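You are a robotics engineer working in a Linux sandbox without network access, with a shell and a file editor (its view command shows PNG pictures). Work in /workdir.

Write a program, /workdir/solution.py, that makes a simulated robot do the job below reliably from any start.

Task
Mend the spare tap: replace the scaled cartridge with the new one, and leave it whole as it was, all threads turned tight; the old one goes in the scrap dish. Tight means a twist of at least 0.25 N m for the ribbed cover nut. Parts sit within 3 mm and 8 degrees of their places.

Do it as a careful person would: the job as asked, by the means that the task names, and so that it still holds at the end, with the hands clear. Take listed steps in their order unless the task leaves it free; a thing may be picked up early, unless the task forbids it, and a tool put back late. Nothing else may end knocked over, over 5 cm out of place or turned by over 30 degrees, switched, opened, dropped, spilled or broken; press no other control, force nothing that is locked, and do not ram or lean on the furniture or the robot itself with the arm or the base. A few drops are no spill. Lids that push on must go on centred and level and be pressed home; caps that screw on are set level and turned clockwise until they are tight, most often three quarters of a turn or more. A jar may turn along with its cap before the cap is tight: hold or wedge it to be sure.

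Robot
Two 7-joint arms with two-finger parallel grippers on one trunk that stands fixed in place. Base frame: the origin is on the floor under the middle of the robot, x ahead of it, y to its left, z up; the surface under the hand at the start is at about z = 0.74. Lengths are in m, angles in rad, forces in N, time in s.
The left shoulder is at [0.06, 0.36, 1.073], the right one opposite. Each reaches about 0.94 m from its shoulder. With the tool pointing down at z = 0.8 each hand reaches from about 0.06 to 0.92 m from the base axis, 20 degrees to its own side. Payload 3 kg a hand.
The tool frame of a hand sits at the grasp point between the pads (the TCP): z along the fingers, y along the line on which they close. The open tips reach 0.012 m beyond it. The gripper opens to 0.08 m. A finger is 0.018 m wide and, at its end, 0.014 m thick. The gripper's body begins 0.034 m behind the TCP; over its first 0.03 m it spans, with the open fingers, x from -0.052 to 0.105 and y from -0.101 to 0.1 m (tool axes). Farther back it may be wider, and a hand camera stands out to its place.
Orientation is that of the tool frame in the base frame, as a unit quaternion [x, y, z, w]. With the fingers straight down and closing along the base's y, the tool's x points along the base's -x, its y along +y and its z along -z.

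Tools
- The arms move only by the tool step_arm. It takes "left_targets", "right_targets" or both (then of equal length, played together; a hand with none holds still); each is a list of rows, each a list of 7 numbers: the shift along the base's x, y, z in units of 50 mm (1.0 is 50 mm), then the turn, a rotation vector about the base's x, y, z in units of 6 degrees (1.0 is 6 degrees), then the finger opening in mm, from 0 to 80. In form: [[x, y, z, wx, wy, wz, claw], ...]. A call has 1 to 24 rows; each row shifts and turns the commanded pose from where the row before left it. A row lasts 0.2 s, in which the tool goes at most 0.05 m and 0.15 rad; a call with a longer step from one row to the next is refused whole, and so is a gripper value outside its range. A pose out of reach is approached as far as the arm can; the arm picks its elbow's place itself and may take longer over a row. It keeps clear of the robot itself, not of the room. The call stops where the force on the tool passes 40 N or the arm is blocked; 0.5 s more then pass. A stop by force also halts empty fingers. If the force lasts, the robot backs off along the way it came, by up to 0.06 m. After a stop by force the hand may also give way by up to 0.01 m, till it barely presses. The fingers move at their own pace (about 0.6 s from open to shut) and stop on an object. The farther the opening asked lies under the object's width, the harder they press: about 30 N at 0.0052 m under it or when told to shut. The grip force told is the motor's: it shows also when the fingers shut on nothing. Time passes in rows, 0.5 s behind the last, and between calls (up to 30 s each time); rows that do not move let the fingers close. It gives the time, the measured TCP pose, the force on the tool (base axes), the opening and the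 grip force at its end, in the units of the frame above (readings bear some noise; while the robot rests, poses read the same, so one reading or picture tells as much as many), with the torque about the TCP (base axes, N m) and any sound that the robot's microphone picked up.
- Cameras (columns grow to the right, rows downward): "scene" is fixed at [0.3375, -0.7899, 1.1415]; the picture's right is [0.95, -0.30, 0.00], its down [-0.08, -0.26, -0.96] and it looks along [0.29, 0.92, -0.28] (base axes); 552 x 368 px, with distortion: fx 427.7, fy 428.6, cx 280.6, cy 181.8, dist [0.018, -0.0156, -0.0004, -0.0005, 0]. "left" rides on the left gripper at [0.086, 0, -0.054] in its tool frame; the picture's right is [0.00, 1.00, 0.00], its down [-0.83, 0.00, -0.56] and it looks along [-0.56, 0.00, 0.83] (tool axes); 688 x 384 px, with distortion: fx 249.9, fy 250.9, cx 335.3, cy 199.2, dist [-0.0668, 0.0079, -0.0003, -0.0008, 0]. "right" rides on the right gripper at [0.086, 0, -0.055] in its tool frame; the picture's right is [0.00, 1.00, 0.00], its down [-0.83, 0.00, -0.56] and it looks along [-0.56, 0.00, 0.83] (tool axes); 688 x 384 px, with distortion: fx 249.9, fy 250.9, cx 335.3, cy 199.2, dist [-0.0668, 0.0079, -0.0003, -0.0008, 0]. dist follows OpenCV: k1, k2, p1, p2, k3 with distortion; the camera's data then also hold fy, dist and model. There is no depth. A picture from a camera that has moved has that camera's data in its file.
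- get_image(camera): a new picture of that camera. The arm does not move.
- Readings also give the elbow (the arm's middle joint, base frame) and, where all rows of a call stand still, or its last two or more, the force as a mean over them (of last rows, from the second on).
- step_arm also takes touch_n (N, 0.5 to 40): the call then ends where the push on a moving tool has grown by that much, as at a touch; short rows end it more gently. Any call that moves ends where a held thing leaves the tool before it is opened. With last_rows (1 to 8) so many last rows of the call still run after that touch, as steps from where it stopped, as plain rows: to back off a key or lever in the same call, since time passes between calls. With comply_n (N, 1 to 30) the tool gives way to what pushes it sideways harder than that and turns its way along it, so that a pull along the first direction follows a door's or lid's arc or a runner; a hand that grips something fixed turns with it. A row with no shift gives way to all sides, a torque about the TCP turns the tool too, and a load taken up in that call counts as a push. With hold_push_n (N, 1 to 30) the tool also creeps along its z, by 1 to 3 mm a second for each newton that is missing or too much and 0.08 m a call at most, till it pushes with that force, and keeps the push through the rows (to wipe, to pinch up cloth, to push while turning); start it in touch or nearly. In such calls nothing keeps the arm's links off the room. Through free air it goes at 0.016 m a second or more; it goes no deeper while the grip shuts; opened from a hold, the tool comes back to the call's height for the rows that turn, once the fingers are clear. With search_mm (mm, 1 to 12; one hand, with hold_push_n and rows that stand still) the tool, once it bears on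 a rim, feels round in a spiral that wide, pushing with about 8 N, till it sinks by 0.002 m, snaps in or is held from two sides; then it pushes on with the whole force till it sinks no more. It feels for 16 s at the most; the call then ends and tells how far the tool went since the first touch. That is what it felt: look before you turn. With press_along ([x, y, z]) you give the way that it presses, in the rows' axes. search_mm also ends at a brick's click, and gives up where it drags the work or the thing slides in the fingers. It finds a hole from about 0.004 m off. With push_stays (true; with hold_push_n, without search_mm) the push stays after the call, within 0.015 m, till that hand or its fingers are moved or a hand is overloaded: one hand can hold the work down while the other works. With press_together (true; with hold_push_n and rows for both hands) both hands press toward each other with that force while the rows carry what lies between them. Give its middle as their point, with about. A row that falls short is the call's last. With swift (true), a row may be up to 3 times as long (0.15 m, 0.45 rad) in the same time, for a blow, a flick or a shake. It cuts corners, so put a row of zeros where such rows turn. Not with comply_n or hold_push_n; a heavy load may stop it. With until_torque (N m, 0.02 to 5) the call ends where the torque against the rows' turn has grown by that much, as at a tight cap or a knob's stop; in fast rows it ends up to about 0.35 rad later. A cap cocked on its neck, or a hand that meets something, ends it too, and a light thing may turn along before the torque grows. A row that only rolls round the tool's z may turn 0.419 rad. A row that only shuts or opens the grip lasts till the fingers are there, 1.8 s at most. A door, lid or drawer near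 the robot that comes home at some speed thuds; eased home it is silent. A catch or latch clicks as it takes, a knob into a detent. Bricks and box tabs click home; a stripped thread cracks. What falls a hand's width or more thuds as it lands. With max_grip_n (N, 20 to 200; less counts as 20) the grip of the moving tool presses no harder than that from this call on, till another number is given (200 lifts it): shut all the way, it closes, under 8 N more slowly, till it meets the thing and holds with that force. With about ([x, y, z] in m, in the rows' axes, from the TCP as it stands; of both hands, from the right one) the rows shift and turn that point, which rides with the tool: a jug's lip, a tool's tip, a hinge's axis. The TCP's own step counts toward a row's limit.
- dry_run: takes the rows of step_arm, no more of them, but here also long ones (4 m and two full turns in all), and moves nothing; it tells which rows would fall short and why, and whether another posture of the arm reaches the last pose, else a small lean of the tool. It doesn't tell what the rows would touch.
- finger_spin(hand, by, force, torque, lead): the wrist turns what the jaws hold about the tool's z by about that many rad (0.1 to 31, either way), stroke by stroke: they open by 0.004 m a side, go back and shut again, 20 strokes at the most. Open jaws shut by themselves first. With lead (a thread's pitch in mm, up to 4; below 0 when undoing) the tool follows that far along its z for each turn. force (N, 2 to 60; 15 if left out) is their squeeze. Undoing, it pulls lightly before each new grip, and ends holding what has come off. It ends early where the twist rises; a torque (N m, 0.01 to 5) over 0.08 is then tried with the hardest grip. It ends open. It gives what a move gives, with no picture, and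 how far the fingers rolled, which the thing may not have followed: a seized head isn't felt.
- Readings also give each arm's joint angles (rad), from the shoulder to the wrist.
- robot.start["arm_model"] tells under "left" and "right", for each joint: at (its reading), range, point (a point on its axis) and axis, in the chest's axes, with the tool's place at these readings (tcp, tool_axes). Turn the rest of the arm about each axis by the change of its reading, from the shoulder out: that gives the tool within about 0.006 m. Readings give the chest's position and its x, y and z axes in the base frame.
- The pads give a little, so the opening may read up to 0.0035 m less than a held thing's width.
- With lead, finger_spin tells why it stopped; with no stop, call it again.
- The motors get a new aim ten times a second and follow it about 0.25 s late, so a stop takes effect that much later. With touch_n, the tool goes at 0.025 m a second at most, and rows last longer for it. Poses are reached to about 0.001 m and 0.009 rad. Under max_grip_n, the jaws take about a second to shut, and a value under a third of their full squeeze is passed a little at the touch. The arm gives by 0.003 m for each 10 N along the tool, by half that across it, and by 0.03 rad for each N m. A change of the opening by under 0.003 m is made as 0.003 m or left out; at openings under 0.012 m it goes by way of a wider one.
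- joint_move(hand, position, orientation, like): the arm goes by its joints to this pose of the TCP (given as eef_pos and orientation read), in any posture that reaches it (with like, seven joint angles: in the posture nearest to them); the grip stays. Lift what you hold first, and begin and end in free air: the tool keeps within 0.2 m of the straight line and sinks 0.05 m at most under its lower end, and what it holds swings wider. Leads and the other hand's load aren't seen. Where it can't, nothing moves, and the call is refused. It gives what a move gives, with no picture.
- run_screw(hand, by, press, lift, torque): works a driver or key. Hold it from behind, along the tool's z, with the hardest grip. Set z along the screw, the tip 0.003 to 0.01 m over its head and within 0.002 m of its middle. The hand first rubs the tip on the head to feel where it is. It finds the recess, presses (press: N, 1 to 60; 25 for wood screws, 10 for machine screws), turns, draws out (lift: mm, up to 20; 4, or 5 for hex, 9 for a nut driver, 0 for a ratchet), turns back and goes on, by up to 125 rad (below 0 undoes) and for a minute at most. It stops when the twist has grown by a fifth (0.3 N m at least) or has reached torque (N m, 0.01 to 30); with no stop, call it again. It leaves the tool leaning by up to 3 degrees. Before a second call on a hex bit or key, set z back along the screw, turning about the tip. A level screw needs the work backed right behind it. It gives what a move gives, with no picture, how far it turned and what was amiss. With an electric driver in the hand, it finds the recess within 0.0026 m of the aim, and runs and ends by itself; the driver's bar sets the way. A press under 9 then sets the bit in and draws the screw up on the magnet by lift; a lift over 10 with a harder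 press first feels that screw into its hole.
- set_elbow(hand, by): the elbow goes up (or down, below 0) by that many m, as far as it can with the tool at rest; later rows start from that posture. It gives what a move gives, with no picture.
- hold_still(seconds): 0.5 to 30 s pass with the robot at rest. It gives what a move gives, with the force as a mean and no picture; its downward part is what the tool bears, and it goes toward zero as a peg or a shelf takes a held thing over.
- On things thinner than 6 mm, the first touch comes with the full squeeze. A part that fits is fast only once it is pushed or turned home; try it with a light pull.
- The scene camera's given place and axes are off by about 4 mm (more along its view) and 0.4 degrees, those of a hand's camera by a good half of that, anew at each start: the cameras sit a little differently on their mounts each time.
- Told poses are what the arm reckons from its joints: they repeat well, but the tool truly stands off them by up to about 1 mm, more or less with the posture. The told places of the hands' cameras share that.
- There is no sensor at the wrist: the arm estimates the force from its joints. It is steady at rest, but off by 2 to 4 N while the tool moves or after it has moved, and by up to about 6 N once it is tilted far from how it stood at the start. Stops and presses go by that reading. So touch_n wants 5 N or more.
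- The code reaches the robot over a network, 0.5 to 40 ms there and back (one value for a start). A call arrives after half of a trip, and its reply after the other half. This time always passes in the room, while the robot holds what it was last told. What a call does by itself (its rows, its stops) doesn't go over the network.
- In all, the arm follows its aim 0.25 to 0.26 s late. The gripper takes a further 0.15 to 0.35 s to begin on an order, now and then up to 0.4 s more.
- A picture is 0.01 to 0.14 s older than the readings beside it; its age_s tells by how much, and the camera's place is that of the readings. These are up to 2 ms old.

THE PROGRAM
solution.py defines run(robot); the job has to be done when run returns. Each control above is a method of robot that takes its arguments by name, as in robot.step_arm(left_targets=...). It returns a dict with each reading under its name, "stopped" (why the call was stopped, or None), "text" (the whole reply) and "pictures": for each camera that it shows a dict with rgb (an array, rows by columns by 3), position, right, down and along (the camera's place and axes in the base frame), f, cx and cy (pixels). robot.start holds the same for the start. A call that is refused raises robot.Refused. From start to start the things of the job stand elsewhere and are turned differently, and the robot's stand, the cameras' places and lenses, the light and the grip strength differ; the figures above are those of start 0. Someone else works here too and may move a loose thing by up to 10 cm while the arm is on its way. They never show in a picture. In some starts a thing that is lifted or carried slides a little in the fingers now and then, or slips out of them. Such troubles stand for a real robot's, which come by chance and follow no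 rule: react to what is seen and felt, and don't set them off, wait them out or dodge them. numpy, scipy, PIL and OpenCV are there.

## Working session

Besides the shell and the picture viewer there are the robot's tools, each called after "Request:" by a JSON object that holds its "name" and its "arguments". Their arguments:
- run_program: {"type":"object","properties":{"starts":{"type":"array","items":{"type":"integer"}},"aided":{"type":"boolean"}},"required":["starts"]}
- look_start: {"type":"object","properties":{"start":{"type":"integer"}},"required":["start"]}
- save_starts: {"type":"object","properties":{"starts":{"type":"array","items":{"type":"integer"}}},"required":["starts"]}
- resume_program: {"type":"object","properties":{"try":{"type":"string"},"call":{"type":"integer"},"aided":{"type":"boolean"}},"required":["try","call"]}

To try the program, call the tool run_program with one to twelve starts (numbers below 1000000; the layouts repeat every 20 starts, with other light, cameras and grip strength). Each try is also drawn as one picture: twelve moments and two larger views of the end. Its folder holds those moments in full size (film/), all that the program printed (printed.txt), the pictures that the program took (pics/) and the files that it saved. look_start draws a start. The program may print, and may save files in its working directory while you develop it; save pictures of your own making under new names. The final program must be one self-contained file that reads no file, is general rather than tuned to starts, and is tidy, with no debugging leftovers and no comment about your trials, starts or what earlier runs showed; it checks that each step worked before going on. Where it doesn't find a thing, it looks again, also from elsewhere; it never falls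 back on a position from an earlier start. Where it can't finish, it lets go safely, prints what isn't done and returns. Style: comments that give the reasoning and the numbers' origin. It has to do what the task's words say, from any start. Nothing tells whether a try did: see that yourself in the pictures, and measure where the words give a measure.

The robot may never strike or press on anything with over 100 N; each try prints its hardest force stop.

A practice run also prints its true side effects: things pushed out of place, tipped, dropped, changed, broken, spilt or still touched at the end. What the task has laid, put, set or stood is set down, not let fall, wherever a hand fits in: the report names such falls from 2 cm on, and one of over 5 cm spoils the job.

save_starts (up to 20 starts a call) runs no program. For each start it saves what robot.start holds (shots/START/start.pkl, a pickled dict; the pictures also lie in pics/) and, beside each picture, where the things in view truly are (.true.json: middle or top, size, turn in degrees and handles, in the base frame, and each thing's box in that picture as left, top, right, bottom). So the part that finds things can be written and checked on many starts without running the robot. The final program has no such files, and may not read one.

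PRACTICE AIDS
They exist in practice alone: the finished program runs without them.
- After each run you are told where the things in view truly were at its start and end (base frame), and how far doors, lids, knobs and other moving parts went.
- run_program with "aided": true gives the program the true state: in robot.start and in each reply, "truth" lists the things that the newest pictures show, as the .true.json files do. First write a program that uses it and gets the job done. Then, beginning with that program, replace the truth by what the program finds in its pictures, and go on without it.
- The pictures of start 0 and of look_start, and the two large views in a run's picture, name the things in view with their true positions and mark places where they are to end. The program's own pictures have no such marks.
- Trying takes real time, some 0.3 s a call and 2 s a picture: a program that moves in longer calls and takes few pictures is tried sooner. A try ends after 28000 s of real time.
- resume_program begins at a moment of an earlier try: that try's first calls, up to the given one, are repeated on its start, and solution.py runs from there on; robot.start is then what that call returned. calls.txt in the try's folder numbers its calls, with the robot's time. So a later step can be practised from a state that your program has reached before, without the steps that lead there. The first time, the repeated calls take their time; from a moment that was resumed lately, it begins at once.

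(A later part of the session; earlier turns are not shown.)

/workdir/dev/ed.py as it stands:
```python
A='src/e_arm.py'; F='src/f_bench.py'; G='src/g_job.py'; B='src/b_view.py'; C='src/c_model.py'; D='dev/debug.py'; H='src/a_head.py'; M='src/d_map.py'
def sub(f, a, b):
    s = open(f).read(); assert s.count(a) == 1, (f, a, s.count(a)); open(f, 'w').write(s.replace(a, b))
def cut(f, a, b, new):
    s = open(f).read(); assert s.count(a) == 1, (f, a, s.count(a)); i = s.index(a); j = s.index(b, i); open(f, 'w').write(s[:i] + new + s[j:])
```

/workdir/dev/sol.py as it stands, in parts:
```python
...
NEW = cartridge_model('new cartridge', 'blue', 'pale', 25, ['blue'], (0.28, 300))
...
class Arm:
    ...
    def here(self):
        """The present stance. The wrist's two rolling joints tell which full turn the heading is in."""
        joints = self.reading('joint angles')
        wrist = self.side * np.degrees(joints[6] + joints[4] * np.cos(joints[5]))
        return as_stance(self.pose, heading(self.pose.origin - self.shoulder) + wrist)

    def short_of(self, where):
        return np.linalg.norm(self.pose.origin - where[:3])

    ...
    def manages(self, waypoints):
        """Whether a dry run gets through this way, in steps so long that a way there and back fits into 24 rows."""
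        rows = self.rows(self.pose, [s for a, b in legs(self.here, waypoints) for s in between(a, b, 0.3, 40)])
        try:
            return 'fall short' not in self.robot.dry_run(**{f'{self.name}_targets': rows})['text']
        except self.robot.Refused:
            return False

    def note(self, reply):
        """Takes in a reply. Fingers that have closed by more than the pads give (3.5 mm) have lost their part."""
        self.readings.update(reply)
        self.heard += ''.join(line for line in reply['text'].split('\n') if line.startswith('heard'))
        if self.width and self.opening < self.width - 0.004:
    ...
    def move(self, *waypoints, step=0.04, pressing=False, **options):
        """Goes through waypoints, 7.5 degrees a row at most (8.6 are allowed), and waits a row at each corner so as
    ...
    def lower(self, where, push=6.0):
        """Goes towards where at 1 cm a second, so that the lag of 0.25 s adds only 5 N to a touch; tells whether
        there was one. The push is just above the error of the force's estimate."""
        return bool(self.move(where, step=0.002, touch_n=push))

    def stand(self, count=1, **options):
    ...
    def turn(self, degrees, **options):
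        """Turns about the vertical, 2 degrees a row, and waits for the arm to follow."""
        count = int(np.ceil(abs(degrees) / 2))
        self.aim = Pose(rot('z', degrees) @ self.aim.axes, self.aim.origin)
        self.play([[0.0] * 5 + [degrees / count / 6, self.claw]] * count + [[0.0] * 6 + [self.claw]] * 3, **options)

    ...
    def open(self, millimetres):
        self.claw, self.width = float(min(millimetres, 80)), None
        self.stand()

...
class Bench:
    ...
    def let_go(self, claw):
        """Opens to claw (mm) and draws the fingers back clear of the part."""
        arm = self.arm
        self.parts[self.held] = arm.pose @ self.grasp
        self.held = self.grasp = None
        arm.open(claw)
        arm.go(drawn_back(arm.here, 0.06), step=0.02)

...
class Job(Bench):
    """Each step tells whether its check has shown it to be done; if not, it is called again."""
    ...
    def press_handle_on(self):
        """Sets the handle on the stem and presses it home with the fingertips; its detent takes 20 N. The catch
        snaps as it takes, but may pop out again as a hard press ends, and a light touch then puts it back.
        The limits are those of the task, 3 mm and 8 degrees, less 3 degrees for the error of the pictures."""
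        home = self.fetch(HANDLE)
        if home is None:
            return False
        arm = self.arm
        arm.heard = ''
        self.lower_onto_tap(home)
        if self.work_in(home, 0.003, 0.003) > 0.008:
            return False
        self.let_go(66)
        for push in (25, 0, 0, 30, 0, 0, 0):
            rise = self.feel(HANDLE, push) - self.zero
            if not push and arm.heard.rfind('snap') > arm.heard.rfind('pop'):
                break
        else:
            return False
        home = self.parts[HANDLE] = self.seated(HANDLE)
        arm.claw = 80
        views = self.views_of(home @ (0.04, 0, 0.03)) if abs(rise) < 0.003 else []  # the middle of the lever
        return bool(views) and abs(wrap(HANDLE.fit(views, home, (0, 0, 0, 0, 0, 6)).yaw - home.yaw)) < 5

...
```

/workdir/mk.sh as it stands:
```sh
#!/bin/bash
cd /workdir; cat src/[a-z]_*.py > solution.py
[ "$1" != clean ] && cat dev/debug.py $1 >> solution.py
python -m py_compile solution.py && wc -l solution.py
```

Request:
{"name": "resume_program", "arguments": {"try": "053_start233", "call": 76}}

```text
start 233: the program ran to its end; ended at 332 s after 112 calls; force stops 0; side effects: tap nut is still touched; picture: runs/054_start233/film.png
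truly, at the start (base frame, m): new cartridge middle [0.534, 0.207, 0.774], turned 178.0 degrees; ribbed cover nut middle [0.468, 0.024, 0.852], turned -90.0 degrees; tap handle middle [0.429, 0.024, 0.892], turned -90.0 degrees; scrap dish top [0.391, -0.122, 0.744], turned 56.0 degrees; filter housing middle [0.503, 0.319, 0.8], turned 90.0 degrees; leaflet middle [0.747, 0.116, 0.873], turned -81.0 degrees; filter housing middle [0.573, 0.409, 0.8], turned 90.0 degrees; filter housing middle [0.453, 0.409, 0.8], turned 90.0 degrees; scrap dish middle [0.391, -0.122, 0.751], turned -124.0 degrees
truly, at the end (base frame, m): new cartridge middle [0.534, 0.207, 0.774], turned 178.0 degrees; ribbed cover nut middle [0.468, 0.024, 0.852], turned -90.0 degrees; tap handle middle [0.31, 0.045, 0.763], turned -98.0 degrees; scaled cartridge middle [0.466, 0.024, 0.859], turned -90.0 degrees; scrap dish top [0.391, -0.122, 0.744], turned 56.0 degrees; scrap dish middle [0.391, -0.122, 0.751], turned -124.0 degrees; leaflet middle [0.747, 0.116, 0.873], turned -81.0 degrees; filter housing middle [0.503, 0.319, 0.8], turned 90.0 degrees; filter housing middle [0.453, 0.409, 0.8], turned 90.0 degrees; swan-neck spout middle [0.3, 0.386, 0.833], turned -90.0 degrees; filter housing middle [0.573, 0.409, 0.8], turned 90.0 degrees; red tea towel middle [0.478, -0.564, 0.763], its own corners [[0.444, -0.48, 0.741], [0.386, -0.569, 0.742], [0.445, -0.685, 0.754], [0.613, -0.484, 0.741]], 19% lying open; inlet elbow middle [0.336, 0.436, 0.769], turned -90.0 degrees
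1.5 962.2 F-0.8 | 6 878.3 F2.5 | 6 878.3 F1.7 | 6 878.3 F1.9 | 6 878.3 F2.0
1.5 965.2 F-0.4 | 6 878.2 F-1.0 | 6 878.2 F0.4 | 6 878.2 F0.3 | 6 878.2 F1.0
1.5 965.4 F-0.1 | 6 878.4 F0.4 | 6 878.4 F0.4 | 6 878.4 F0.0 | 6 878.4 F1.1
1.5 965.8 F1.4 | 6 878.3 F2.1 | 6 878.3 F3.5 | 6 878.4 F1.6 | 6 878.3 F0.2
1.5 966.9 F0.8 | 6 878.4 F1.9 | 6 878.3 F2.0 | 6 878.3 F2.7 | 6 878.3 F1.4
1.5 966.3 F0.2 | 6 878.4 F1.5 | 6 878.4 F1.1 | 6 878.4 F0.4 | 6 878.4 F1.0
1.5 969.4 F0.6 | 6 878.3 F0.7 | 6 878.3 F-0.2 | 6 878.3 F-1.1 | 6 878.3 F-0.3
1.5 968.6 F-1.1 | 6 878.4 F2.0 | 6 878.4 F0.3 | 6 878.4 F0.3 | 6 878.4 F-0.2
1.5 967.2 F0.8 | 6 878.3 F2.0 | 6 878.3 F1.1 | 6 878.3 F0.6 | 6 878.3 F1.3
1.5 962.4 F2.3 | 6 878.4 F2.1 | 6 878.4 F1.4 | 6 878.4 F1.7 | 6 878.4 F2.0
1.5 966.9 F-1.1 | 6 878.2 F1.8 | 6 878.2 F1.2 | 6 878.2 F1.2 | 6 878.2 F1.6
1.5 967.9 F2.2 | 6 878.3 F0.1 | 6 878.3 F-0.1 | 6 878.3 F1.4 | 6 878.3 F0.4
1.5 964.1 F0.3 | 6 878.5 F0.8 | 6 878.5 F0.8 | 6 878.5 F1.1 | 6 878.5 F0.3
1.5 966.5 F-0.3 | 6 878.4 F0.0 | 6 878.4 F0.0 | 6 878.4 F0.2 | 6 878.4 F-0.1
```

```bash
cd /workdir && cat > /tmp/e2.py <<'EOF'
exec(open('dev/ed.py').read())
sub(A, """        there was one. The push is just above the error of the force's estimate.\"\"\"
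        return bool(self.move(where, step=0.002, touch_n=push))
""", """        there was one. The push is just above the error of the force's estimate, which may pass for a touch in free
        air; so a touch counts only if the next try gets no farther.\"\"\"
        left = np.inf
        while self.move(where, step=0.002, touch_n=push):
            if self.short_of(where) > left - 0.0005:
                return True
            left = self.short_of(where)
        return False
""")
sub(G, """            return False
        self.let_go(30)
""", """            return False
        # The lever will point as the stem does, so the key isn't left pressed against one side of its slot.
        if abs(turn := home[3] - self.arm.here[3]) > 1.5:
            self.arm.turn(turn, hold_push_n=6)
        self.let_go(30)
""")
sub(G, """        The limits are those of the task, 3 mm and 8 degrees, less 3 degrees for the error of the pictures.\"\"\"""",
"""        The limits are those of the task, 3 mm and 8 degrees.\"\"\"""")
sub(G, ".yaw - home.yaw)) < 5", ".yaw - home.yaw)) < 8")
EOF
python /tmp/e2.py && cat > dev/x3.py <<'EOF'

# test of the turn search: the cartridge comes down with a wrong heading
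_lot = Job.lower_onto_tap
def lot(self, home):
    if self.held is NEW:
        home = home + (0, 0, 0, 6 if self.tap.origin[1] > 0.05 else -6, 0)
    return _lot(self, home)
Job.lower_onto_tap = lot
EOF
./mk.sh dev/x3.py
```

```text
1787 solution.py
```

Request:
{"name": "run_program", "arguments": {"starts": [233,231,237]}}

```text
start 233: the program ran to its end; ended at 669 s after 429 calls; force stops 0; side effects: none; picture: runs/055_start233/film.png
truly, at the start (base frame, m): new cartridge middle [0.534, 0.207, 0.774], turned 178.0 degrees; ribbed cover nut middle [0.468, 0.024, 0.852], turned -90.0 degrees; tap handle middle [0.429, 0.024, 0.892], turned -90.0 degrees; scrap dish top [0.391, -0.122, 0.744], turned 56.0 degrees; filter housing middle [0.503, 0.319, 0.8], turned 90.0 degrees; leaflet middle [0.747, 0.116, 0.873], turned -81.0 degrees; filter housing middle [0.573, 0.409, 0.8], turned 90.0 degrees; filter housing middle [0.453, 0.409, 0.8], turned 90.0 degrees; scrap dish middle [0.391, -0.122, 0.751], turned -124.0 degrees
truly, at the end (base frame, m): ribbed cover nut middle [0.468, 0.024, 0.852], turned 162.0 degrees; tap handle middle [0.429, 0.023, 0.892], turned -88.0 degrees; scaled cartridge middle [0.391, -0.119, 0.778], turned -146.0 degrees; scrap dish top [0.391, -0.122, 0.744], turned 56.0 degrees; swan-neck spout middle [0.3, 0.386, 0.833], turned -90.0 degrees; filter housing middle [0.453, 0.409, 0.8], turned 90.0 degrees; inlet elbow middle [0.336, 0.436, 0.769], turned -90.0 degrees; flow knob middle [0.328, 0.579, 0.75], turned 90.0 degrees; fitting stand middle [0.328, 0.434, 0.752], turned -90.0 degrees; red tea towel middle [0.478, -0.564, 0.763], its own corners [[0.444, -0.48, 0.741], [0.386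, -0.569, 0.742], [0.445, -0.685, 0.754], [0.613, -0.484, 0.741]], 19% lying open; filter housing middle [0.503, 0.319, 0.8], turned 90.0 degrees; filter housing middle [0.573, 0.409, 0.8], turned 90.0 degrees; sealing ring middle [0.328, 0.716, 0.758], turned 90.0 degrees
The cover nut stands a twist of 0.65 N m.
The tap is mended.

start 231: the program ran to its end; ended at 703 s after 464 calls; force stops 0; side effects: none; picture: runs/055_start231/film.png
truly, at the start (base frame, m): new cartridge middle [0.661, 0.044, 0.774], turned -160.0 degrees; ribbed cover nut middle [0.618, 0.124, 0.852], turned -90.0 degrees; tap handle middle [0.579, 0.124, 0.892], turned -90.0 degrees; scrap dish top [0.519, 0.021, 0.744], turned 55.0 degrees; swan-neck spout middle [0.45, 0.486, 0.833], turned -90.0 degrees; filter housing middle [0.653, 0.419, 0.8], turned 90.0 degrees; filter housing middle [0.603, 0.509, 0.8], turned 90.0 degrees; leaflet middle [0.833, 0.221, 0.873], turned -86.0 degrees; scrap dish middle [0.519, 0.021, 0.751], turned -125.0 degrees
truly, at the end (base frame, m): ribbed cover nut middle [0.618, 0.124, 0.852], turned 125.0 degrees; tap handle middle [0.579, 0.124, 0.892], turned -90.0 degrees; scaled cartridge middle [0.518, 0.022, 0.778], turned -6.0 degrees; scrap dish top [0.519, 0.021, 0.744], turned 55.0 degrees; swan-neck spout middle [0.45, 0.486, 0.833], turned -90.0 degrees; fitting stand middle [0.478, 0.534, 0.752], turned -90.0 degrees
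The cover nut stands a twist of 0.65 N m.
The handle could not be taken where it had been seen.
The tap is mended.

start 237: the program ran to its end; ended at 636 s after 403 calls; force stops 1, the hardest at 40 N; side effects: none; picture: runs/055_start237/film.png
truly, at the start (base frame, m): new cartridge middle [0.375, -0.062, 0.774], turned -156.0 degrees; ribbed cover nut middle [0.468, -0.126, 0.852], turned -90.0 degrees; tap handle middle [0.429, -0.126, 0.892], turned -90.0 degrees; scrap dish top [0.354, -0.221, 0.744], turned 102.0 degrees; filter housing middle [0.503, 0.169, 0.8], turned 90.0 degrees; swan-neck spout middle [0.3, 0.236, 0.833], turned -90.0 degrees; filter housing middle [0.453, 0.259, 0.8], turned 90.0 degrees; leaflet middle [0.677, -0.028, 0.873], turned -100.0 degrees; filter housing middle [0.573, 0.259, 0.8], turned 90.0 degrees; inlet elbow middle [0.336, 0.286, 0.769], turned -90.0 degrees; red tea towel middle [0.478, -0.714, 0.763], its own corners [[0.444, -0.63, 0.741], [0.386, -0.719, 0.742], [0.445, -0.835, 0.754], [0.613, -0.634, 0.741]], 19% lying open; fitting stand middle [0.328, 0.284, 0.752], turned -90.0 degrees; scrap dish middle [0.354, -0.221, 0.751], turned -78.0 degrees; vent stopper middle [0.328, 0.334, 0.764], turned -90.0 degrees
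truly, at the end (base frame, m): new cartridge middle [0.467, -0.126, 0.859], turned -90.0 degrees; ribbed cover nut middle [0.468, -0.126, 0.852], turned 44.0 degrees; tap handle middle [0.429, -0.126, 0.891], turned -90.0 degrees; scaled cartridge middle [0.354, -0.219, 0.778], turned -155.0 degrees; scrap dish top [0.354, -0.221, 0.744], turned 102.0 degrees; flow knob middle [0.328, 0.429, 0.75], turned 90.0 degrees; swan-neck spout middle [0.3, 0.236, 0.833], turned -90.0 degrees; vent stopper middle [0.328, 0.334, 0.764], turned -90.0 degrees; sealing ring middle [0.328, 0.654, 0.758], turned 90.0 degrees; filter housing middle [0.453, 0.259, 0.8], turned 90.0 degrees; inlet elbow middle [0.336, 0.286, 0.769], turned -90.0 degrees; ring rest middle [0.328, 0.654, 0.748], turned -90.0 degrees
The cover nut stands a twist of 0.50 N m.
The tap is mended.
```

```bash
cd /workdir && dev/S 233 231 237; for s in 233 231 237; do grep -E ' turn\((4|-16|-4|12|-?[0-9]\.|-?1[0-9]\.)|work_in' runs/055_start$s/log.txt | cut -c1-130; done; grep -B6 -A6 'limit' runs/055_start237/log.txt | cut -c1-190; grep -B12 -A12 'pick(handle, )' runs/055_start231/log.txt | grep -v '~~' | cut -c1-170 | sed -n 8,40p
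```

```text
== 233 669s l0.0) The tap is mended.
   c 0.5; s 0.6; wi 0.3; n 0.5; c 6.5; tw 0.65 ; c 0.6; wi 1.0; h 2.3; h 1.1; 664 0.0; 
== 231 703s l0.0) The tap is mended.
   c 0.4; s 0.6; wi 0.9; n 0.6; c 6.4; tw 0.65 ; c 0.5; wi 1.1; h 2.1; h 0.8; 699 0.0; 
== 237 636s y-179.7 The tap is mended.
 615 << stopped stopped in row 3 (right hand): LIMIT 40 N [0.4692, -0.1256, 0.9167]
   c 0.8; s 1.2; wi 0.7; n 1.2; c 7.0; tw 0.5 ; c 0.7; wi 1.4; h 2.8; h 0.3; 632 0.0; 
 389   work_in([468.   24.7 887.5 -88.8   0.3], 0.0015) -> 0.0002986 
 391   turn(5.98) -> None @[468.3  24.6 887.8 -89.    0.3] F[-0.8, 1.0, 6.3] T0.04 op8.4 g28.7
 634   work_in([468.2  24.1 888.4   1.2  -0.1], 0.003) -> 0.001 
 370     turn(4) -> None @[619.1 124.3 895.6  10.    0.2] F[-2.1, 1.1, 5.7] T0.03 op8.4 g36.5
 372     turn(4) -> None @[619.2 124.5 895.4  13.8   0.2] F[-0.9, 3.2, 6.1] T0.11 op8.4 g35.8
 373     turn(4) -> None @[619.1 124.5 895.4  17.9   0. ] F[0.0, 0.8, 5.6] T0.08 op8.4 g36.0
 376     turn(-16) -> None @[619.4 123.8 895.5   2.1   0.2] F[1.4, 0.7, 1.5] T-0.04 op8.4 g36.1
 378     turn(-4) -> None @[619.  123.9 888.3  -1.8  -0.3] F[-2.7, 1.8, 6.3] T0.07 op8.4 g36.5
 378   work_in([618.8 124.2 887.4   0.   -0.1], 0.0015) -> 0.0008848 
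 379   turn(1.864) -> None @[618.7 123.6 888.3  -0.3  -0.5] F[-2.9, 1.4, 6.0] T0.09 op8.4 g36.1
 668   work_in([617.5 124.2 888.    0.2  -0. ], 0.003) -> 0.001101 
 352     turn(4) -> None @[ 467.5 -125.5  893.   178.3    0. ] F[-2.2, 2.4, 1.1] T-0.05 op8.5 g32.1
 354     turn(4) -> None @[ 467.5 -125.6  888.7  182.4    0. ] F[-3.1, 3.2, 2.6] T0.0 op8.5 g31.7
 354   work_in([ 467.8 -125.3  888.   180.3   -0.1], 0.0015) -> 0.0007001 
 355   turn(-2.145) -> None @[ 468.  -125.8  888.6  180.3    0.2] F[-1.9, 2.7, 5.3] T-0.07 op8.5 g32.2
 604   work_in([ 469.4 -125.3  887.9    0.2    0.5], 0.003) -> 0.001398 
 597     ~~ right [ 468.1 -125.7  924.4    0.3    0.3] E [0.1621, -0.365, 1.383] J [-0.986, 0.173, 1.487, 2.475, -0.267, 0.674, 0.705] held
 604   lower([ 469.4 -125.3  881.9    0.2    0.5]) -> True @[ 470.3 -125.2  889.3    0.     0.6] F[-2.1, -0.6, 0.9] T0.03 op43.7 g32.2
 604   work_in([ 469.4 -125.3  887.9    0.2    0.5], 0.003) -> 0.001398 
 607       ~~ right [ 468.7 -125.5  959.9    0.5    0.2] E [0.1519, -0.393, 1.3851] J [-1.306, 0.241, 1.82, 2.45, -0.326, 0.78, 0.749] 
 614     lower([ 468.6 -125.3  907.3    0.3    0. ]) -> True @[ 468.7 -124.5  918.1    0.3    0.1] F[-1.3, -1.2, 2.7] T-0.06 op0.0 g25.3
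 615       << heard: snap
 615       << stopped stopped in row 3 (right hand): the force on the tool passed its limit at 40 N (the readings are from after the [0.4692, -0.1256, 0.9167]
 616   feel(handle, 25) -> 0.0028 
 617       ~~ right [ 469.3 -124.9  960.6    0.5    0. ] E [0.1501, -0.3902, 1.385] J [-1.311, 0.232, 1.829, 2.447, -0.323, 0.78, 0.75] 
 624         << heard: pop
 625         << heard: snap
 626     lower([ 468.6 -125.3  907.3    0.3    0. ]) -> True @[ 468.8 -124.8  915.6    0.5    0.2] F[-1.8, 0.7, 0.2] T0.0 op0.0 g0.0
 626   feel(handle, 0) -> 0.0003 
 586     candidates([V31,V32], handle) -> [P([580.4 277.5 740. ] y170.1 l0.0 ag0.89 ex3342 []),P([580.3 277.2 740. ] y169.8 l0.0 ag0.89 ex3340 []),..] 
 586    -> P([579.6 277.6 740. ] y170.0 l0.0 ag0.89 ex3344 []) 
 586   pick(handle, )
 586     plan_pick(handle, P([579.6 277.6 740. ] y170.0 l0.0 ag0.89 ex3344 [])) -> [0.0648,left,..] 
 592    -> False 
 592  -> False 
 592 press_handle_on()
 592   inspect(handle, [564.8 280.2 764. ])
 597     candidates([V34,V35], handle) -> [P([581.1 342.7 740. ] y155.4 l0.0 ag0.83 ex2236 []),P([577.6 334.2 748.8] y86.8 l25.0 ag0.24 ex490 [])] 
 604     candidates([V36,V37], handle) -> [P([581.3 342.  740. ] y155.0 l0.0 ag0.85 ex3272 []),P([581. 342. 740.] y154.8 l0.0 ag0.85 ex3260 []),..] 
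 604    -> P([580.2 342.2 740. ] y155.1 l0.0 ag0.85 ex3278 []) 
 604   pick(handle, )
 604     plan_pick(handle, P([580.2 342.2 740. ] y155.1 l0.0 ag0.85 ex3278 [])) -> [-0.0002706,left,..] 
 618     lower([580.2 342.2 761.5   0.1 -15. ], 8) -> False @[579.6 342.8 762.2   0.2 -14.8] F[-0.1, 1.7, -1.1] T-0.01 op66.2 g0.1
 622     grip(0.044) -> True @[579.7 342.3 761.2  -0.1 -15.2] F[1.1, 0.1, -1.5] T0.05 op42.6 g36.0
 623    -> True 
 623   set_down([[0.07388,[540. 280. 740.]],[0.07203,[490. 260. 740.]],..], -15.17)
 631     lower([572.8 258.7 746.2  -9.5 -15.2]) -> True @[573.2 257.8 761.5  -9.4 -15.2] F[1.4, -0.9, -1.2] T0.07 op42.6 g36.1
 633    -> True 
 633  -> False 
 633 press_handle_on()
 633   inspect(handle, [561.3 266.1 764.3])
 638     candidates([V39,V40], handle) -> [P([575.4 257.4 740. ] y145.2 l0.0 ag0.88 ex3330 []),P([575.5 257.3 740. ] y145.1 l0.0 ag0.88 ex3324 []),..] 
 638    -> P([574.7 258.1 740. ] y145.2 l0.0 ag0.88 ex3339 []) 
 638   pick(handle, )
 638     plan_pick(handle, P([574.7 258.1 740. ] y145.2 l0.0 ag0.88 ex3339 [])) -> [0.0648,left,..] 
 652     lower([574.7 258.1 759.  -34.8   0. ], 8) -> False @[575.4 258.5 758.8 -34.7  -0.1] F[-0.1, -0.3, -1.7] T0.0 op65.6 g0.0
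 656     grip(0.044) -> True @[574.2 258.  759.  -34.7  -0. ] F[-0.6, 0.6, -2.2] T-0.02 op43.6 g36.3
 657    -> True 
 668   lower([617.5 124.2 882.    0.2  -0. ]) -> True @[618.  124.5 889.1   0.3   0.1] F[0.4, -1.9, -1.4] T0.06 op43.6 g35.4
 668   work_in([617.5 124.2 888.    0.2  -0. ], 0.003) -> 0.001101 
 679     lower([617.8 124.2 907.3   0.1   0. ]) -> True @[618.1 123.8 917.4  -0.2   0. ] F[-0.2, 0.4, -1.5] T-0.03 op0.0 g27.9
 681       << heard: snap
```

```bash
cd /workdir && ./mk.sh clean && cp solution.py dev/final_4.py && ./mk.sh
```

```text
1693 solution.py
1779 solution.py
```

Request:
{"name": "run_program", "arguments": {"starts": [240,241,242,243,244,245,246,247,248,249]}}

```text
start 240: the program ran to its end; ended at 725 s after 459 calls; force stops 0; side effects: none; picture: runs/056_start240/film.png
truly, at the start (base frame, m): new cartridge middle [0.637, 0.151, 0.774], turned -74.0 degrees; ribbed cover nut middle [0.618, -0.076, 0.852], turned -90.0 degrees; tap handle middle [0.579, -0.076, 0.892], turned -90.0 degrees; scrap dish top [0.588, -0.225, 0.744], turned 74.0 degrees; filter housing middle [0.653, 0.219, 0.8], turned 90.0 degrees; filter housing middle [0.603, 0.309, 0.8], turned 90.0 degrees; swan-neck spout middle [0.45, 0.286, 0.833], turned -90.0 degrees; filter housing middle [0.723, 0.309, 0.8], turned 90.0 degrees; inlet elbow middle [0.486, 0.336, 0.769], turned -90.0 degrees; leaflet middle [0.841, -0.068, 0.873], turned -92.0 degrees; fitting stand middle [0.478, 0.334, 0.752], turned -90.0 degrees; vent stopper middle [0.478, 0.384, 0.764], turned -90.0 degrees
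truly, at the end (base frame, m): new cartridge middle [0.617, -0.076, 0.859], turned -89.0 degrees; ribbed cover nut middle [0.618, -0.076, 0.852], turned -22.0 degrees; tap handle middle [0.579, -0.076, 0.892], turned -90.0 degrees; scaled cartridge middle [0.572, -0.242, 0.778], turned -122.0 degrees; scrap dish top [0.588, -0.225, 0.744], turned 74.0 degrees; swan-neck spout middle [0.45, 0.286, 0.833], turned -90.0 degrees; vent stopper middle [0.478, 0.384, 0.764], turned -90.0 degrees; flow knob middle [0.478, 0.479, 0.75], turned 90.0 degrees; sealing ring middle [0.478, 0.616, 0.758], turned 90.0 degrees; inlet elbow middle [0.486, 0.336, 0.769], turned -90.0 degrees
The cover nut stands a twist of 0.73 N m.
The handle could not be taken where it had been seen.
The tap is mended.

start 241: the program ran to its end; ended at 864 s after 564 calls; force stops 0; side effects: none; picture: runs/056_start241/film.png
truly, at the start (base frame, m): new cartridge middle [0.566, 0.173, 0.774], turned -93.0 degrees; ribbed cover nut middle [0.468, 0.074, 0.852], turned -90.0 degrees; tap handle middle [0.429, 0.074, 0.892], turned -90.0 degrees; scrap dish top [0.324, 0.173, 0.744], turned 143.0 degrees; filter housing middle [0.503, 0.369, 0.8], turned 90.0 degrees; filter housing middle [0.453, 0.459, 0.8], turned 90.0 degrees; filter housing middle [0.573, 0.459, 0.8], turned 90.0 degrees; swan-neck spout middle [0.3, 0.436, 0.833], turned -90.0 degrees; inlet elbow middle [0.336, 0.486, 0.769], turned -90.0 degrees; vent stopper middle [0.328, 0.534, 0.764], turned -90.0 degrees; fitting stand middle [0.328, 0.484, 0.752], turned -90.0 degrees; leaflet middle [0.725, 0.191, 0.873], turned -85.0 degrees
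truly, at the end (base frame, m): ribbed cover nut middle [0.468, 0.074, 0.852], turned 119.0 degrees; tap handle middle [0.429, 0.074, 0.892], turned -90.0 degrees; scaled cartridge middle [0.322, 0.175, 0.778], turned -95.0 degrees; scrap dish top [0.324, 0.173, 0.744], turned 143.0 degrees; swan-neck spout middle [0.3, 0.436, 0.833], turned -90.0 degrees; filter housing middle [0.453, 0.459, 0.8], turned 90.0 degrees; inlet elbow middle [0.336, 0.486, 0.769], turned -90.0 degrees; vent stopper middle [0.328, 0.534, 0.764], turned -90.0 degrees; filter housing middle [0.503, 0.369, 0.8], turned 90.0 degrees; fitting stand middle [0.328, 0.484, 0.752], turned -90.0 degrees; red tea towel middle [0.478, -0.514, 0.763], its own corners [[0.444, -0.43, 0.741], [0.386, -0.519, 0.742], [0.445, -0.635, 0.754], [0.613, -0.434, 0.741]], 19% lying open; filter housing middle [0.573, 0.459, 0.8], turned 90.0 degrees
The cover nut stands a twist of 0.71 N m.
The handle has slipped from the fingers.
The tap is mended.

start 242: the program ran to its end; ended at 636 s after 405 calls; force stops 0; side effects: none; picture: runs/056_start242/film.png
truly, at the start (base frame, m): new cartridge middle [0.286, 0.085, 0.774], turned -57.0 degrees; ribbed cover nut middle [0.468, 0.074, 0.852], turned -90.0 degrees; tap handle middle [0.429, 0.074, 0.892], turned -90.0 degrees; scrap dish top [0.374, -0.054, 0.744], turned 109.0 degrees; filter housing middle [0.503, 0.369, 0.8], turned 90.0 degrees; filter housing middle [0.573, 0.459, 0.8], turned 90.0 degrees; leaflet middle [0.751, 0.104, 0.873], turned -92.0 degrees; filter housing middle [0.453, 0.459, 0.8], turned 90.0 degrees; swan-neck spout middle [0.3, 0.436, 0.833], turned -90.0 degrees
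truly, at the end (base frame, m): ribbed cover nut middle [0.468, 0.074, 0.852], turned -129.0 degrees; tap handle middle [0.429, 0.074, 0.892], turned -90.0 degrees; scaled cartridge middle [0.375, -0.051, 0.778], turned -143.0 degrees; scrap dish top [0.374, -0.054, 0.744], turned 109.0 degrees; swan-neck spout middle [0.3, 0.436, 0.833], turned -90.0 degrees; filter housing middle [0.453, 0.459, 0.8], turned 90.0 degrees; filter housing middle [0.503, 0.369, 0.8], turned 90.0 degrees; red tea towel middle [0.478, -0.514, 0.763], its own corners [[0.444, -0.43, 0.741], [0.386, -0.519, 0.742], [0.445, -0.635, 0.754], [0.613, -0.434, 0.741]], 19% lying open; filter housing middle [0.573, 0.459, 0.8], turned 90.0 degrees
The cover nut stands a twist of 0.83 N m.
The tap is mended.

start 243: the program ran to its end; ended at 649 s after 414 calls; force stops 1, the hardest at 40 N; side effects: none; picture: runs/056_start243/film.png
truly, at the start (base frame, m): new cartridge middle [0.383, 0.121, 0.774], turned 32.0 degrees; ribbed cover nut middle [0.468, -0.076, 0.852], turned -90.0 degrees; tap handle middle [0.429, -0.076, 0.892], turned -90.0 degrees; scrap dish top [0.343, -0.226, 0.744], turned 101.0 degrees; filter housing middle [0.503, 0.219, 0.8], turned 90.0 degrees; swan-neck spout middle [0.3, 0.286, 0.833], turned -90.0 degrees; filter housing middle [0.453, 0.309, 0.8], turned 90.0 degrees; filter housing middle [0.573, 0.309, 0.8], turned 90.0 degrees; leaflet middle [0.726, -0.048, 0.873], turned -77.0 degrees; inlet elbow middle [0.336, 0.336, 0.769], turned -90.0 degrees; scrap dish middle [0.343, -0.226, 0.751], turned -79.0 degrees
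truly, at the end (base frame, m): new cartridge middle [0.467, -0.076, 0.859], turned -90.0 degrees; ribbed cover nut middle [0.468, -0.076, 0.852], turned 115.0 degrees; tap handle middle [0.429, -0.076, 0.892], turned -91.0 degrees; scaled cartridge middle [0.343, -0.225, 0.778], turned -125.0 degrees; scrap dish top [0.343, -0.226, 0.744], turned 101.0 degrees; swan-neck spout middle [0.3, 0.286, 0.833], turned -90.0 degrees; vent stopper middle [0.328, 0.384, 0.764], turned -90.0 degrees; flow knob middle [0.328, 0.479, 0.75], turned 90.0 degrees; filter housing middle [0.453, 0.309, 0.8], turned 90.0 degrees; inlet elbow middle [0.336, 0.336, 0.769], turned -90.0 degrees; sealing ring middle [0.328, 0.616, 0.758], turned 90.0 degrees; fitting stand middle [0.328, 0.334, 0.752], turned -90.0 degrees; red tea towel middle [0.478, -0.664, 0.763], its own corners [[0.444, -0.58, 0.741], [0.385, -0.669, 0.742], [0.445, -0.785, 0.754], [0.613, -0.584, 0.741]], 19% lying open; sealing ring middle [0.328, 0.704, 0.758], turned 90.0 degrees; filter housing middle [0.573, 0.309, 0.8], turned 90.0 degrees
The cover nut stands a twist of 0.76 N m.
The handle could not be taken where it had been seen.
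The tap is mended.

start 244: the program ran to its end; ended at 639 s after 396 calls; force stops 0; side effects: none; picture: runs/056_start244/film.png
truly, at the start (base frame, m): new cartridge middle [0.61, -0.088, 0.774], turned 40.0 degrees; ribbed cover nut middle [0.468, -0.026, 0.852], turned -90.0 degrees; tap handle middle [0.429, -0.026, 0.892], turned -90.0 degrees; scrap dish top [0.339, -0.123, 0.744], turned -102.0 degrees; filter housing middle [0.503, 0.269, 0.8], turned 90.0 degrees; filter housing middle [0.573, 0.359, 0.8], turned 90.0 degrees; filter housing middle [0.453, 0.359, 0.8], turned 90.0 degrees; swan-neck spout middle [0.3, 0.336, 0.833], turned -90.0 degrees; leaflet middle [0.785, -0.027, 0.873], turned -87.0 degrees
truly, at the end (base frame, m): new cartridge middle [0.466, -0.026, 0.859], turned -91.0 degrees; ribbed cover nut middle [0.468, -0.026, 0.852], turned -142.0 degrees; tap handle middle [0.429, -0.025, 0.892], turned -91.0 degrees; scaled cartridge middle [0.338, -0.125, 0.778], turned -50.0 degrees; scrap dish top [0.339, -0.123, 0.744], turned -102.0 degrees; swan-neck spout middle [0.3, 0.336, 0.833], turned -90.0 degrees; filter housing middle [0.453, 0.359, 0.8], turned 90.0 degrees; vent stopper middle [0.328, 0.434, 0.764], turned -90.0 degrees; inlet elbow middle [0.336, 0.386, 0.769], turned -90.0 degrees; flow knob middle [0.328, 0.529, 0.75], turned 90.0 degrees; fitting stand middle [0.328, 0.384, 0.752], turned -90.0 degrees; red tea towel middle [0.478, -0.614, 0.763], its own corners [[0.444, -0.53, 0.741], [0.386, -0.619, 0.742], [0.445, -0.735, 0.754], [0.613, -0.534, 0.741]], 19% lying open; sealing ring middle [0.328, 0.666, 0.758], turned 90.0 degrees; filter housing middle [0.573, 0.359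, 0.8], turned 90.0 degrees; filter housing middle [0.503, 0.269, 0.8], turned 90.0 degrees
The cover nut stands a twist of 0.80 N m.
The tap is mended.

start 245: the program ran to its end; ended at 622 s after 396 calls; force stops 0; side effects: none; picture: runs/056_start245/film.png
truly, at the start (base frame, m): new cartridge middle [0.569, 0.125, 0.774], turned 126.0 degrees; ribbed cover nut middle [0.518, -0.026, 0.852], turned -90.0 degrees; tap handle middle [0.479, -0.026, 0.892], turned -90.0 degrees; scrap dish top [0.44, -0.17, 0.744], turned 95.0 degrees; filter housing middle [0.623, 0.359, 0.8], turned 90.0 degrees; filter housing middle [0.553, 0.269, 0.8], turned 90.0 degrees; filter housing middle [0.503, 0.359, 0.8], turned 90.0 degrees; scrap dish middle [0.44, -0.17, 0.751], turned -85.0 degrees; swan-neck spout middle [0.35, 0.336, 0.833], turned -90.0 degrees
truly, at the end (base frame, m): ribbed cover nut middle [0.518, -0.026, 0.852], turned 105.0 degrees; tap handle middle [0.479, -0.027, 0.892], turned -89.0 degrees; scaled cartridge middle [0.439, -0.167, 0.778], turned -145.0 degrees; scrap dish top [0.44, -0.17, 0.744], turned 95.0 degrees; swan-neck spout middle [0.35, 0.336, 0.833], turned -90.0 degrees; filter housing middle [0.503, 0.359, 0.8], turned 90.0 degrees; red tea towel middle [0.528, -0.614, 0.763], its own corners [[0.494, -0.53, 0.741], [0.435, -0.619, 0.742], [0.495, -0.735, 0.754], [0.663, -0.534, 0.741]], 19% lying open
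The cover nut stands a twist of 0.47 N m.
The tap is mended.

start 246: the program ran to its end; ended at 614 s after 402 calls; force stops 0; side effects: none; picture: runs/056_start246/film.png
truly, at the start (base frame, m): new cartridge middle [0.578, 0.025, 0.774], turned 161.0 degrees; ribbed cover nut middle [0.468, 0.074, 0.852], turned -90.0 degrees; tap handle middle [0.429, 0.074, 0.892], turned -90.0 degrees; scrap dish top [0.385, -0.072, 0.744], turned 94.0 degrees; filter housing middle [0.503, 0.369, 0.8], turned 90.0 degrees; filter housing middle [0.573, 0.459, 0.8], turned 90.0 degrees; filter housing middle [0.453, 0.459, 0.8], turned 90.0 degrees; swan-neck spout middle [0.3, 0.436, 0.833], turned -90.0 degrees; leaflet middle [0.765, 0.095, 0.873], turned -84.0 degrees; inlet elbow middle [0.336, 0.486, 0.769], turned -90.0 degrees; fitting stand middle [0.328, 0.484, 0.752], turned -90.0 degrees
truly, at the end (base frame, m): ribbed cover nut middle [0.468, 0.074, 0.852], turned 39.0 degrees; tap handle middle [0.429, 0.074, 0.892], turned -89.0 degrees; scaled cartridge middle [0.383, -0.069, 0.778], turned -128.0 degrees; scrap dish top [0.385, -0.072, 0.744], turned 94.0 degrees; swan-neck spout middle [0.3, 0.436, 0.833], turned -90.0 degrees; filter housing middle [0.453, 0.459, 0.8], turned 90.0 degrees; inlet elbow middle [0.336, 0.486, 0.769], turned -90.0 degrees; filter housing middle [0.503, 0.369, 0.8], turned 90.0 degrees; fitting stand middle [0.328, 0.484, 0.752], turned -90.0 degrees; red tea towel middle [0.478, -0.514, 0.763], its own corners [[0.444, -0.43, 0.741], [0.386, -0.519, 0.742], [0.445, -0.635, 0.754], [0.613, -0.434, 0.741]], 19% lying open; filter housing middle [0.573, 0.459, 0.8], turned 90.0 degrees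; flow knob middle [0.328, 0.629, 0.75], turned 90.0 degrees
The cover nut stands a twist of 0.72 N m.
The tap is mended.

start 247: the program ran to its end; ended at 667 s after 425 calls; force stops 0; side effects: none; picture: runs/056_start247/film.png
truly, at the start (base frame, m): new cartridge middle [0.381, 0.079, 0.774], turned -109.0 degrees; ribbed cover nut middle [0.468, -0.126, 0.852], turned -90.0 degrees; tap handle middle [0.429, -0.126, 0.892], turned -90.0 degrees; scrap dish top [0.417, -0.269, 0.744], turned 63.0 degrees; filter housing middle [0.503, 0.169, 0.8], turned 90.0 degrees; swan-neck spout middle [0.3, 0.236, 0.833], turned -90.0 degrees; filter housing middle [0.453, 0.259, 0.8], turned 90.0 degrees; filter housing middle [0.573, 0.259, 0.8], turned 90.0 degrees; inlet elbow middle [0.336, 0.286, 0.769], turned -90.0 degrees; scrap dish middle [0.417, -0.269, 0.751], turned -117.0 degrees; fitting stand middle [0.328, 0.284, 0.752], turned -90.0 degrees
truly, at the end (base frame, m): ribbed cover nut middle [0.468, -0.126, 0.852], turned -170.0 degrees; tap handle middle [0.429, -0.126, 0.892], turned -90.0 degrees; scaled cartridge middle [0.417, -0.268, 0.778], turned -166.0 degrees; scrap dish top [0.417, -0.269, 0.744], turned 63.0 degrees; sealing ring middle [0.328, 0.566, 0.758], turned 90.0 degrees; flow knob middle [0.328, 0.429, 0.75], turned 90.0 degrees; swan-neck spout middle [0.3, 0.236, 0.833], turned -90.0 degrees; vent stopper middle [0.328, 0.334, 0.764], turned -90.0 degrees; sealing ring middle [0.328, 0.654, 0.758], turned 90.0 degrees; filter housing middle [0.453, 0.259, 0.8], turned 90.0 degrees; inlet elbow middle [0.336, 0.286, 0.769], turned -90.0 degrees; ring rest middle [0.328, 0.654, 0.748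], turned -90.0 degrees
The cover nut could not be taken where it had been seen.
The cover nut stands a twist of 0.83 N m.
The tap is mended.

start 248: the program ran to its end; ended at 649 s after 419 calls; force stops 0; side effects: none; picture: runs/056_start248/film.png
truly, at the start (base frame, m): new cartridge middle [0.306, 0.135, 0.774], turned -70.0 degrees; ribbed cover nut middle [0.468, 0.024, 0.852], turned -90.0 degrees; tap handle middle [0.429, 0.024, 0.892], turned -90.0 degrees; scrap dish top [0.321, -0.018, 0.744], turned 74.0 degrees; filter housing middle [0.503, 0.319, 0.8], turned 90.0 degrees; filter housing middle [0.573, 0.409, 0.8], turned 90.0 degrees; filter housing middle [0.453, 0.409, 0.8], turned 90.0 degrees; leaflet middle [0.736, 0.095, 0.873], turned -76.0 degrees; swan-neck spout middle [0.3, 0.386, 0.833], turned -90.0 degrees
truly, at the end (base frame, m): ribbed cover nut middle [0.468, 0.024, 0.852], turned 83.0 degrees; tap handle middle [0.429, 0.024, 0.892], turned -90.0 degrees; scaled cartridge middle [0.32, -0.018, 0.778], turned -101.0 degrees; scrap dish top [0.321, -0.019, 0.744], turned 74.0 degrees; swan-neck spout middle [0.3, 0.386, 0.833], turned -90.0 degrees; filter housing middle [0.453, 0.409, 0.8], turned 90.0 degrees; inlet elbow middle [0.336, 0.436, 0.769], turned -90.0 degrees; flow knob middle [0.328, 0.579, 0.75], turned 90.0 degrees; fitting stand middle [0.328, 0.434, 0.752], turned -90.0 degrees; red tea towel middle [0.478, -0.564, 0.763], its own corners [[0.444, -0.48, 0.741], [0.385, -0.569, 0.742], [0.445, -0.685, 0.754], [0.613, -0.484, 0.741]], 19% lying open; filter housing middle [0.503, 0.319, 0.8], turned 90.0 degrees; filter housing middle [0.573, 0.409, 0.8], turned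 90.0 degrees; sealing ring middle [0.328, 0.716, 0.758], turned 90.0 degrees
The cover nut stands a twist of 0.67 N m.
The tap is mended.

start 249: the program ran to its end; ended at 615 s after 388 calls; force stops 0; side effects: none; picture: runs/056_start249/film.png
truly, at the start (base frame, m): new cartridge middle [0.328, 0.042, 0.774], turned 45.0 degrees; ribbed cover nut middle [0.468, 0.074, 0.852], turned -90.0 degrees; tap handle middle [0.429, 0.074, 0.892], turned -90.0 degrees; scrap dish top [0.374, -0.077, 0.744], turned 106.0 degrees; filter housing middle [0.503, 0.369, 0.8], turned 90.0 degrees; filter housing middle [0.573, 0.459, 0.8], turned 90.0 degrees; leaflet middle [0.723, 0.145, 0.873], turned -74.0 degrees; filter housing middle [0.453, 0.459, 0.8], turned 90.0 degrees
truly, at the end (base frame, m): ribbed cover nut middle [0.468, 0.074, 0.852], turned -145.0 degrees; tap handle middle [0.428, 0.074, 0.892], turned -89.0 degrees; scaled cartridge middle [0.37, -0.075, 0.778], turned -130.0 degrees; scrap dish top [0.374, -0.077, 0.744], turned 106.0 degrees; swan-neck spout middle [0.3, 0.436, 0.833], turned -90.0 degrees; filter housing middle [0.453, 0.459, 0.8], turned 90.0 degrees; inlet elbow middle [0.336, 0.486, 0.769], turned -90.0 degrees; filter housing middle [0.503, 0.369, 0.8], turned 90.0 degrees; fitting stand middle [0.328, 0.484, 0.752], turned -90.0 degrees; red tea towel middle [0.478, -0.514, 0.763], its own corners [[0.444, -0.43, 0.741], [0.385, -0.519, 0.742], [0.445, -0.635, 0.754], [0.613, -0.434, 0.741]], 19% lying open; flow knob middle [0.328, 0.629, 0.75], turned 90.0 degrees
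The cover nut stands a twist of 0.61 N m.
The tap is mended.
```

```bash
cd /workdir && dev/S 240 241 242 243 244 245 246 247 248 249; grep -B3 -A2 'limit' runs/056_start243/log.txt | cut -c1-170; for s in 240 243 247; do grep -A8 -E 'plan_pick' runs/056_start$s/log.txt | grep -v '~~' | grep -B3 -A4 -E '^ *[0-9]+    -> False' | cut -c1-150; done
```

```text
== 240 725s l0.0) The tap is mended.
   c 0.7; s 0.9; wi 0.6; n 0.7; c 6.9; tw 0.73 ; c 0.6; wi 1.1; h 2.4; h 1.1; 721 0.0; 
== 241 864s l0.0) The tap is mended.
 587 << heard: thud
 587 << stopped stopped in row 7 (left hand): the held thing left the tool [0.3799, -0.0525, 0.9385]
 744 turn_over(handle)
   c 0.3; s 0.7; wi 4.9; n 1.0; c 6.8; tw 0.71 ; c 0.8; h -8.3; wi 1.5; h 2.4; h 1.2; 849 0.0; 
== 242 636s l0.0) The tap is mended.
   c 0.4; s 0.6; wi 0.3; n 0.8; c 6.0; tw 0.83 ; c 0.3; wi 1.2; h 1.8; h 0.9; 631 0.0; 
== 243 649s l0.0) The tap is mended.
 603 << stopped stopped in row 1 (right hand): LIMIT 40 N [0.3815, -0.0006, 0.7599]
   c 0.5; s 0.7; wi 0.5; n 1.0; c 6.4; tw 0.76 ; c 0.7; wi 1.5; h 2.2; h 1.0; 644 0.0; 
== 244 639s l0.0) The tap is mended.
   c 1.0; s 1.0; wi 0.8; n 0.7; c 7.1; tw 0.8 ; c 0.7; wi 1.2; h 2.7; h 1.0; h 1.2; 635 0.0; 
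== 245 622s l0.0) The tap is mended.
   c 0.5; s 0.6; wi 0.5; n 0.5; c 6.3; tw 0.47 ; c 0.2; wi 0.7; h 2.2; h 0.9; 617 0.0; 
== 246 614s l0.0) The tap is mended.
   c 0.8; s 0.7; wi 0.4; n 0.9; c 6.8; tw 0.72 ; c 0.5; wi 1.1; h 2.4; h 1.1; 609 0.0; 
== 247 667s y179.9 The tap is mended.
   c 0.1; s 0.3; wi 0.5; n 0.6; c 6.2; tw 0.83 ; c -0.1; wi 1.1; h 1.8; h 0.7; 663 0.0; 
== 248 649s left The tap is mended.
 269 !! reach left hand out of reach, approached as far as the arm can: row 1
   c 0.7; s 0.6; wi 0.1; n 0.8; c 6.5; tw 0.67 ; c 0.7; wi 0.9; h 2.2; h 1.1; 645 0.0; 
== 249 615s l0.0) The tap is mended.
 368 !! reach left hand out of reach, approached as far as the arm can: row 1
   c 0.5; s 0.6; wi 0.5; n 0.6; c 6.2; tw 0.61 ; c 0.1; wi 1.5; h 1.9; h 0.5; 610 0.0; 
 582     plan_pick(handle, P([382.   -0.6 740. ] y168.1 l0.0 ag0.81 ex2925 [])) -> [0.0648,right,..] 
 590       ~~ right [382.9  -2.2 828.2 -11.9   0. ] E [0.054, -0.1449, 1.3191] J [-1.216, -0.552, 2.145, 2.395, 0.88, 0.611, 0.435] 
 598     lower([382.   -0.6 759.  -11.9   0. ], 8) -> False @[382.8  -1.6 758.5 -12.   -0. ] F[-0.8, 0.1, 2.1] T-0.13 op66.4 g0.0
 603         << stopped stopped in row 1 (right hand): the force on the tool passed its limit at 40 N (the readings are from after the [0.3815, -0.0006, 0.7599]
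 603     grip(0.044) -> True @[381.5  -0.6 759.9 -11.9  -0.1] F[-0.3, -0.5, 0.5] T-0.1 op42.8 g37.0
 604    -> True 
 484     lower([618.5 -76.2 870.    0.5   0. ]) -> True @[618.5 -75.7 884.9   0.3  -0. ] F[-0.9, 1.0, -0.3] T0.14 op38.8 g0.2
--
 636     plan_pick(handle, P([509.  -79.3 740. ] y-175.4 l0.0 ag0.83 ex3123 [])) -> [0.0648,right,..] 
 643    -> False 
 643  -> False 
 643 press_handle_on()
 643   inspect(handle, [494.1 -80.5 764. ])
 651     candidates([V33,V34], handle) -> [P([508.8 -25.6 740. ] y167.5 l0.0 ag0.85 ex2827 []),P([428.2   0.9 740. ] y-24.5 l0.0 ag0.61 ex1598 []),..]
 409     lower([468.  -75.8 870.    0.3   0. ]) -> True @[468.6 -75.7 884.4   0.5   0.1] F[-1.0, -0.4, 1.3] T-0.17 op38.4 g0.0
--
 560     plan_pick(handle, P([370.2 -79.6 740. ] y-178.4 l0.0 ag0.80 ex2953 [])) -> [0.0648,right,..] 
 568    -> False 
 568  -> False 
 568 press_handle_on()
 568   inspect(handle, [355.2 -80.  764. ])
 575     candidates([V30,V31], handle) -> [P([380.9   0.3 740. ] y169.7 l0.0 ag0.83 ex2446 [])] 
 365     plan_pick(cover nut, P([549.3  31.5 740. ] y0.0 l0.0 ag0.92 ex1623 [])) -> [0.0708,right,..] 
 381     lower([549.3  31.5 765.   45.    0. ], 8) -> False @[550.4  30.4 762.   45.3   0.1] F[1.5, 1.3, 0.2] T0.14 op73.4 g0.1
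 385     grip(0.051) -> False @[549.4  31.7 765.   45.3   0.1] F[-0.5, 0.3, -2.4] T0.08 op0.0 g29.8
 388    -> False 
 388  -> False 
 388 screw_nut_on()
 388   inspect(cover nut, [549.3  31.5 754.5])
--
```

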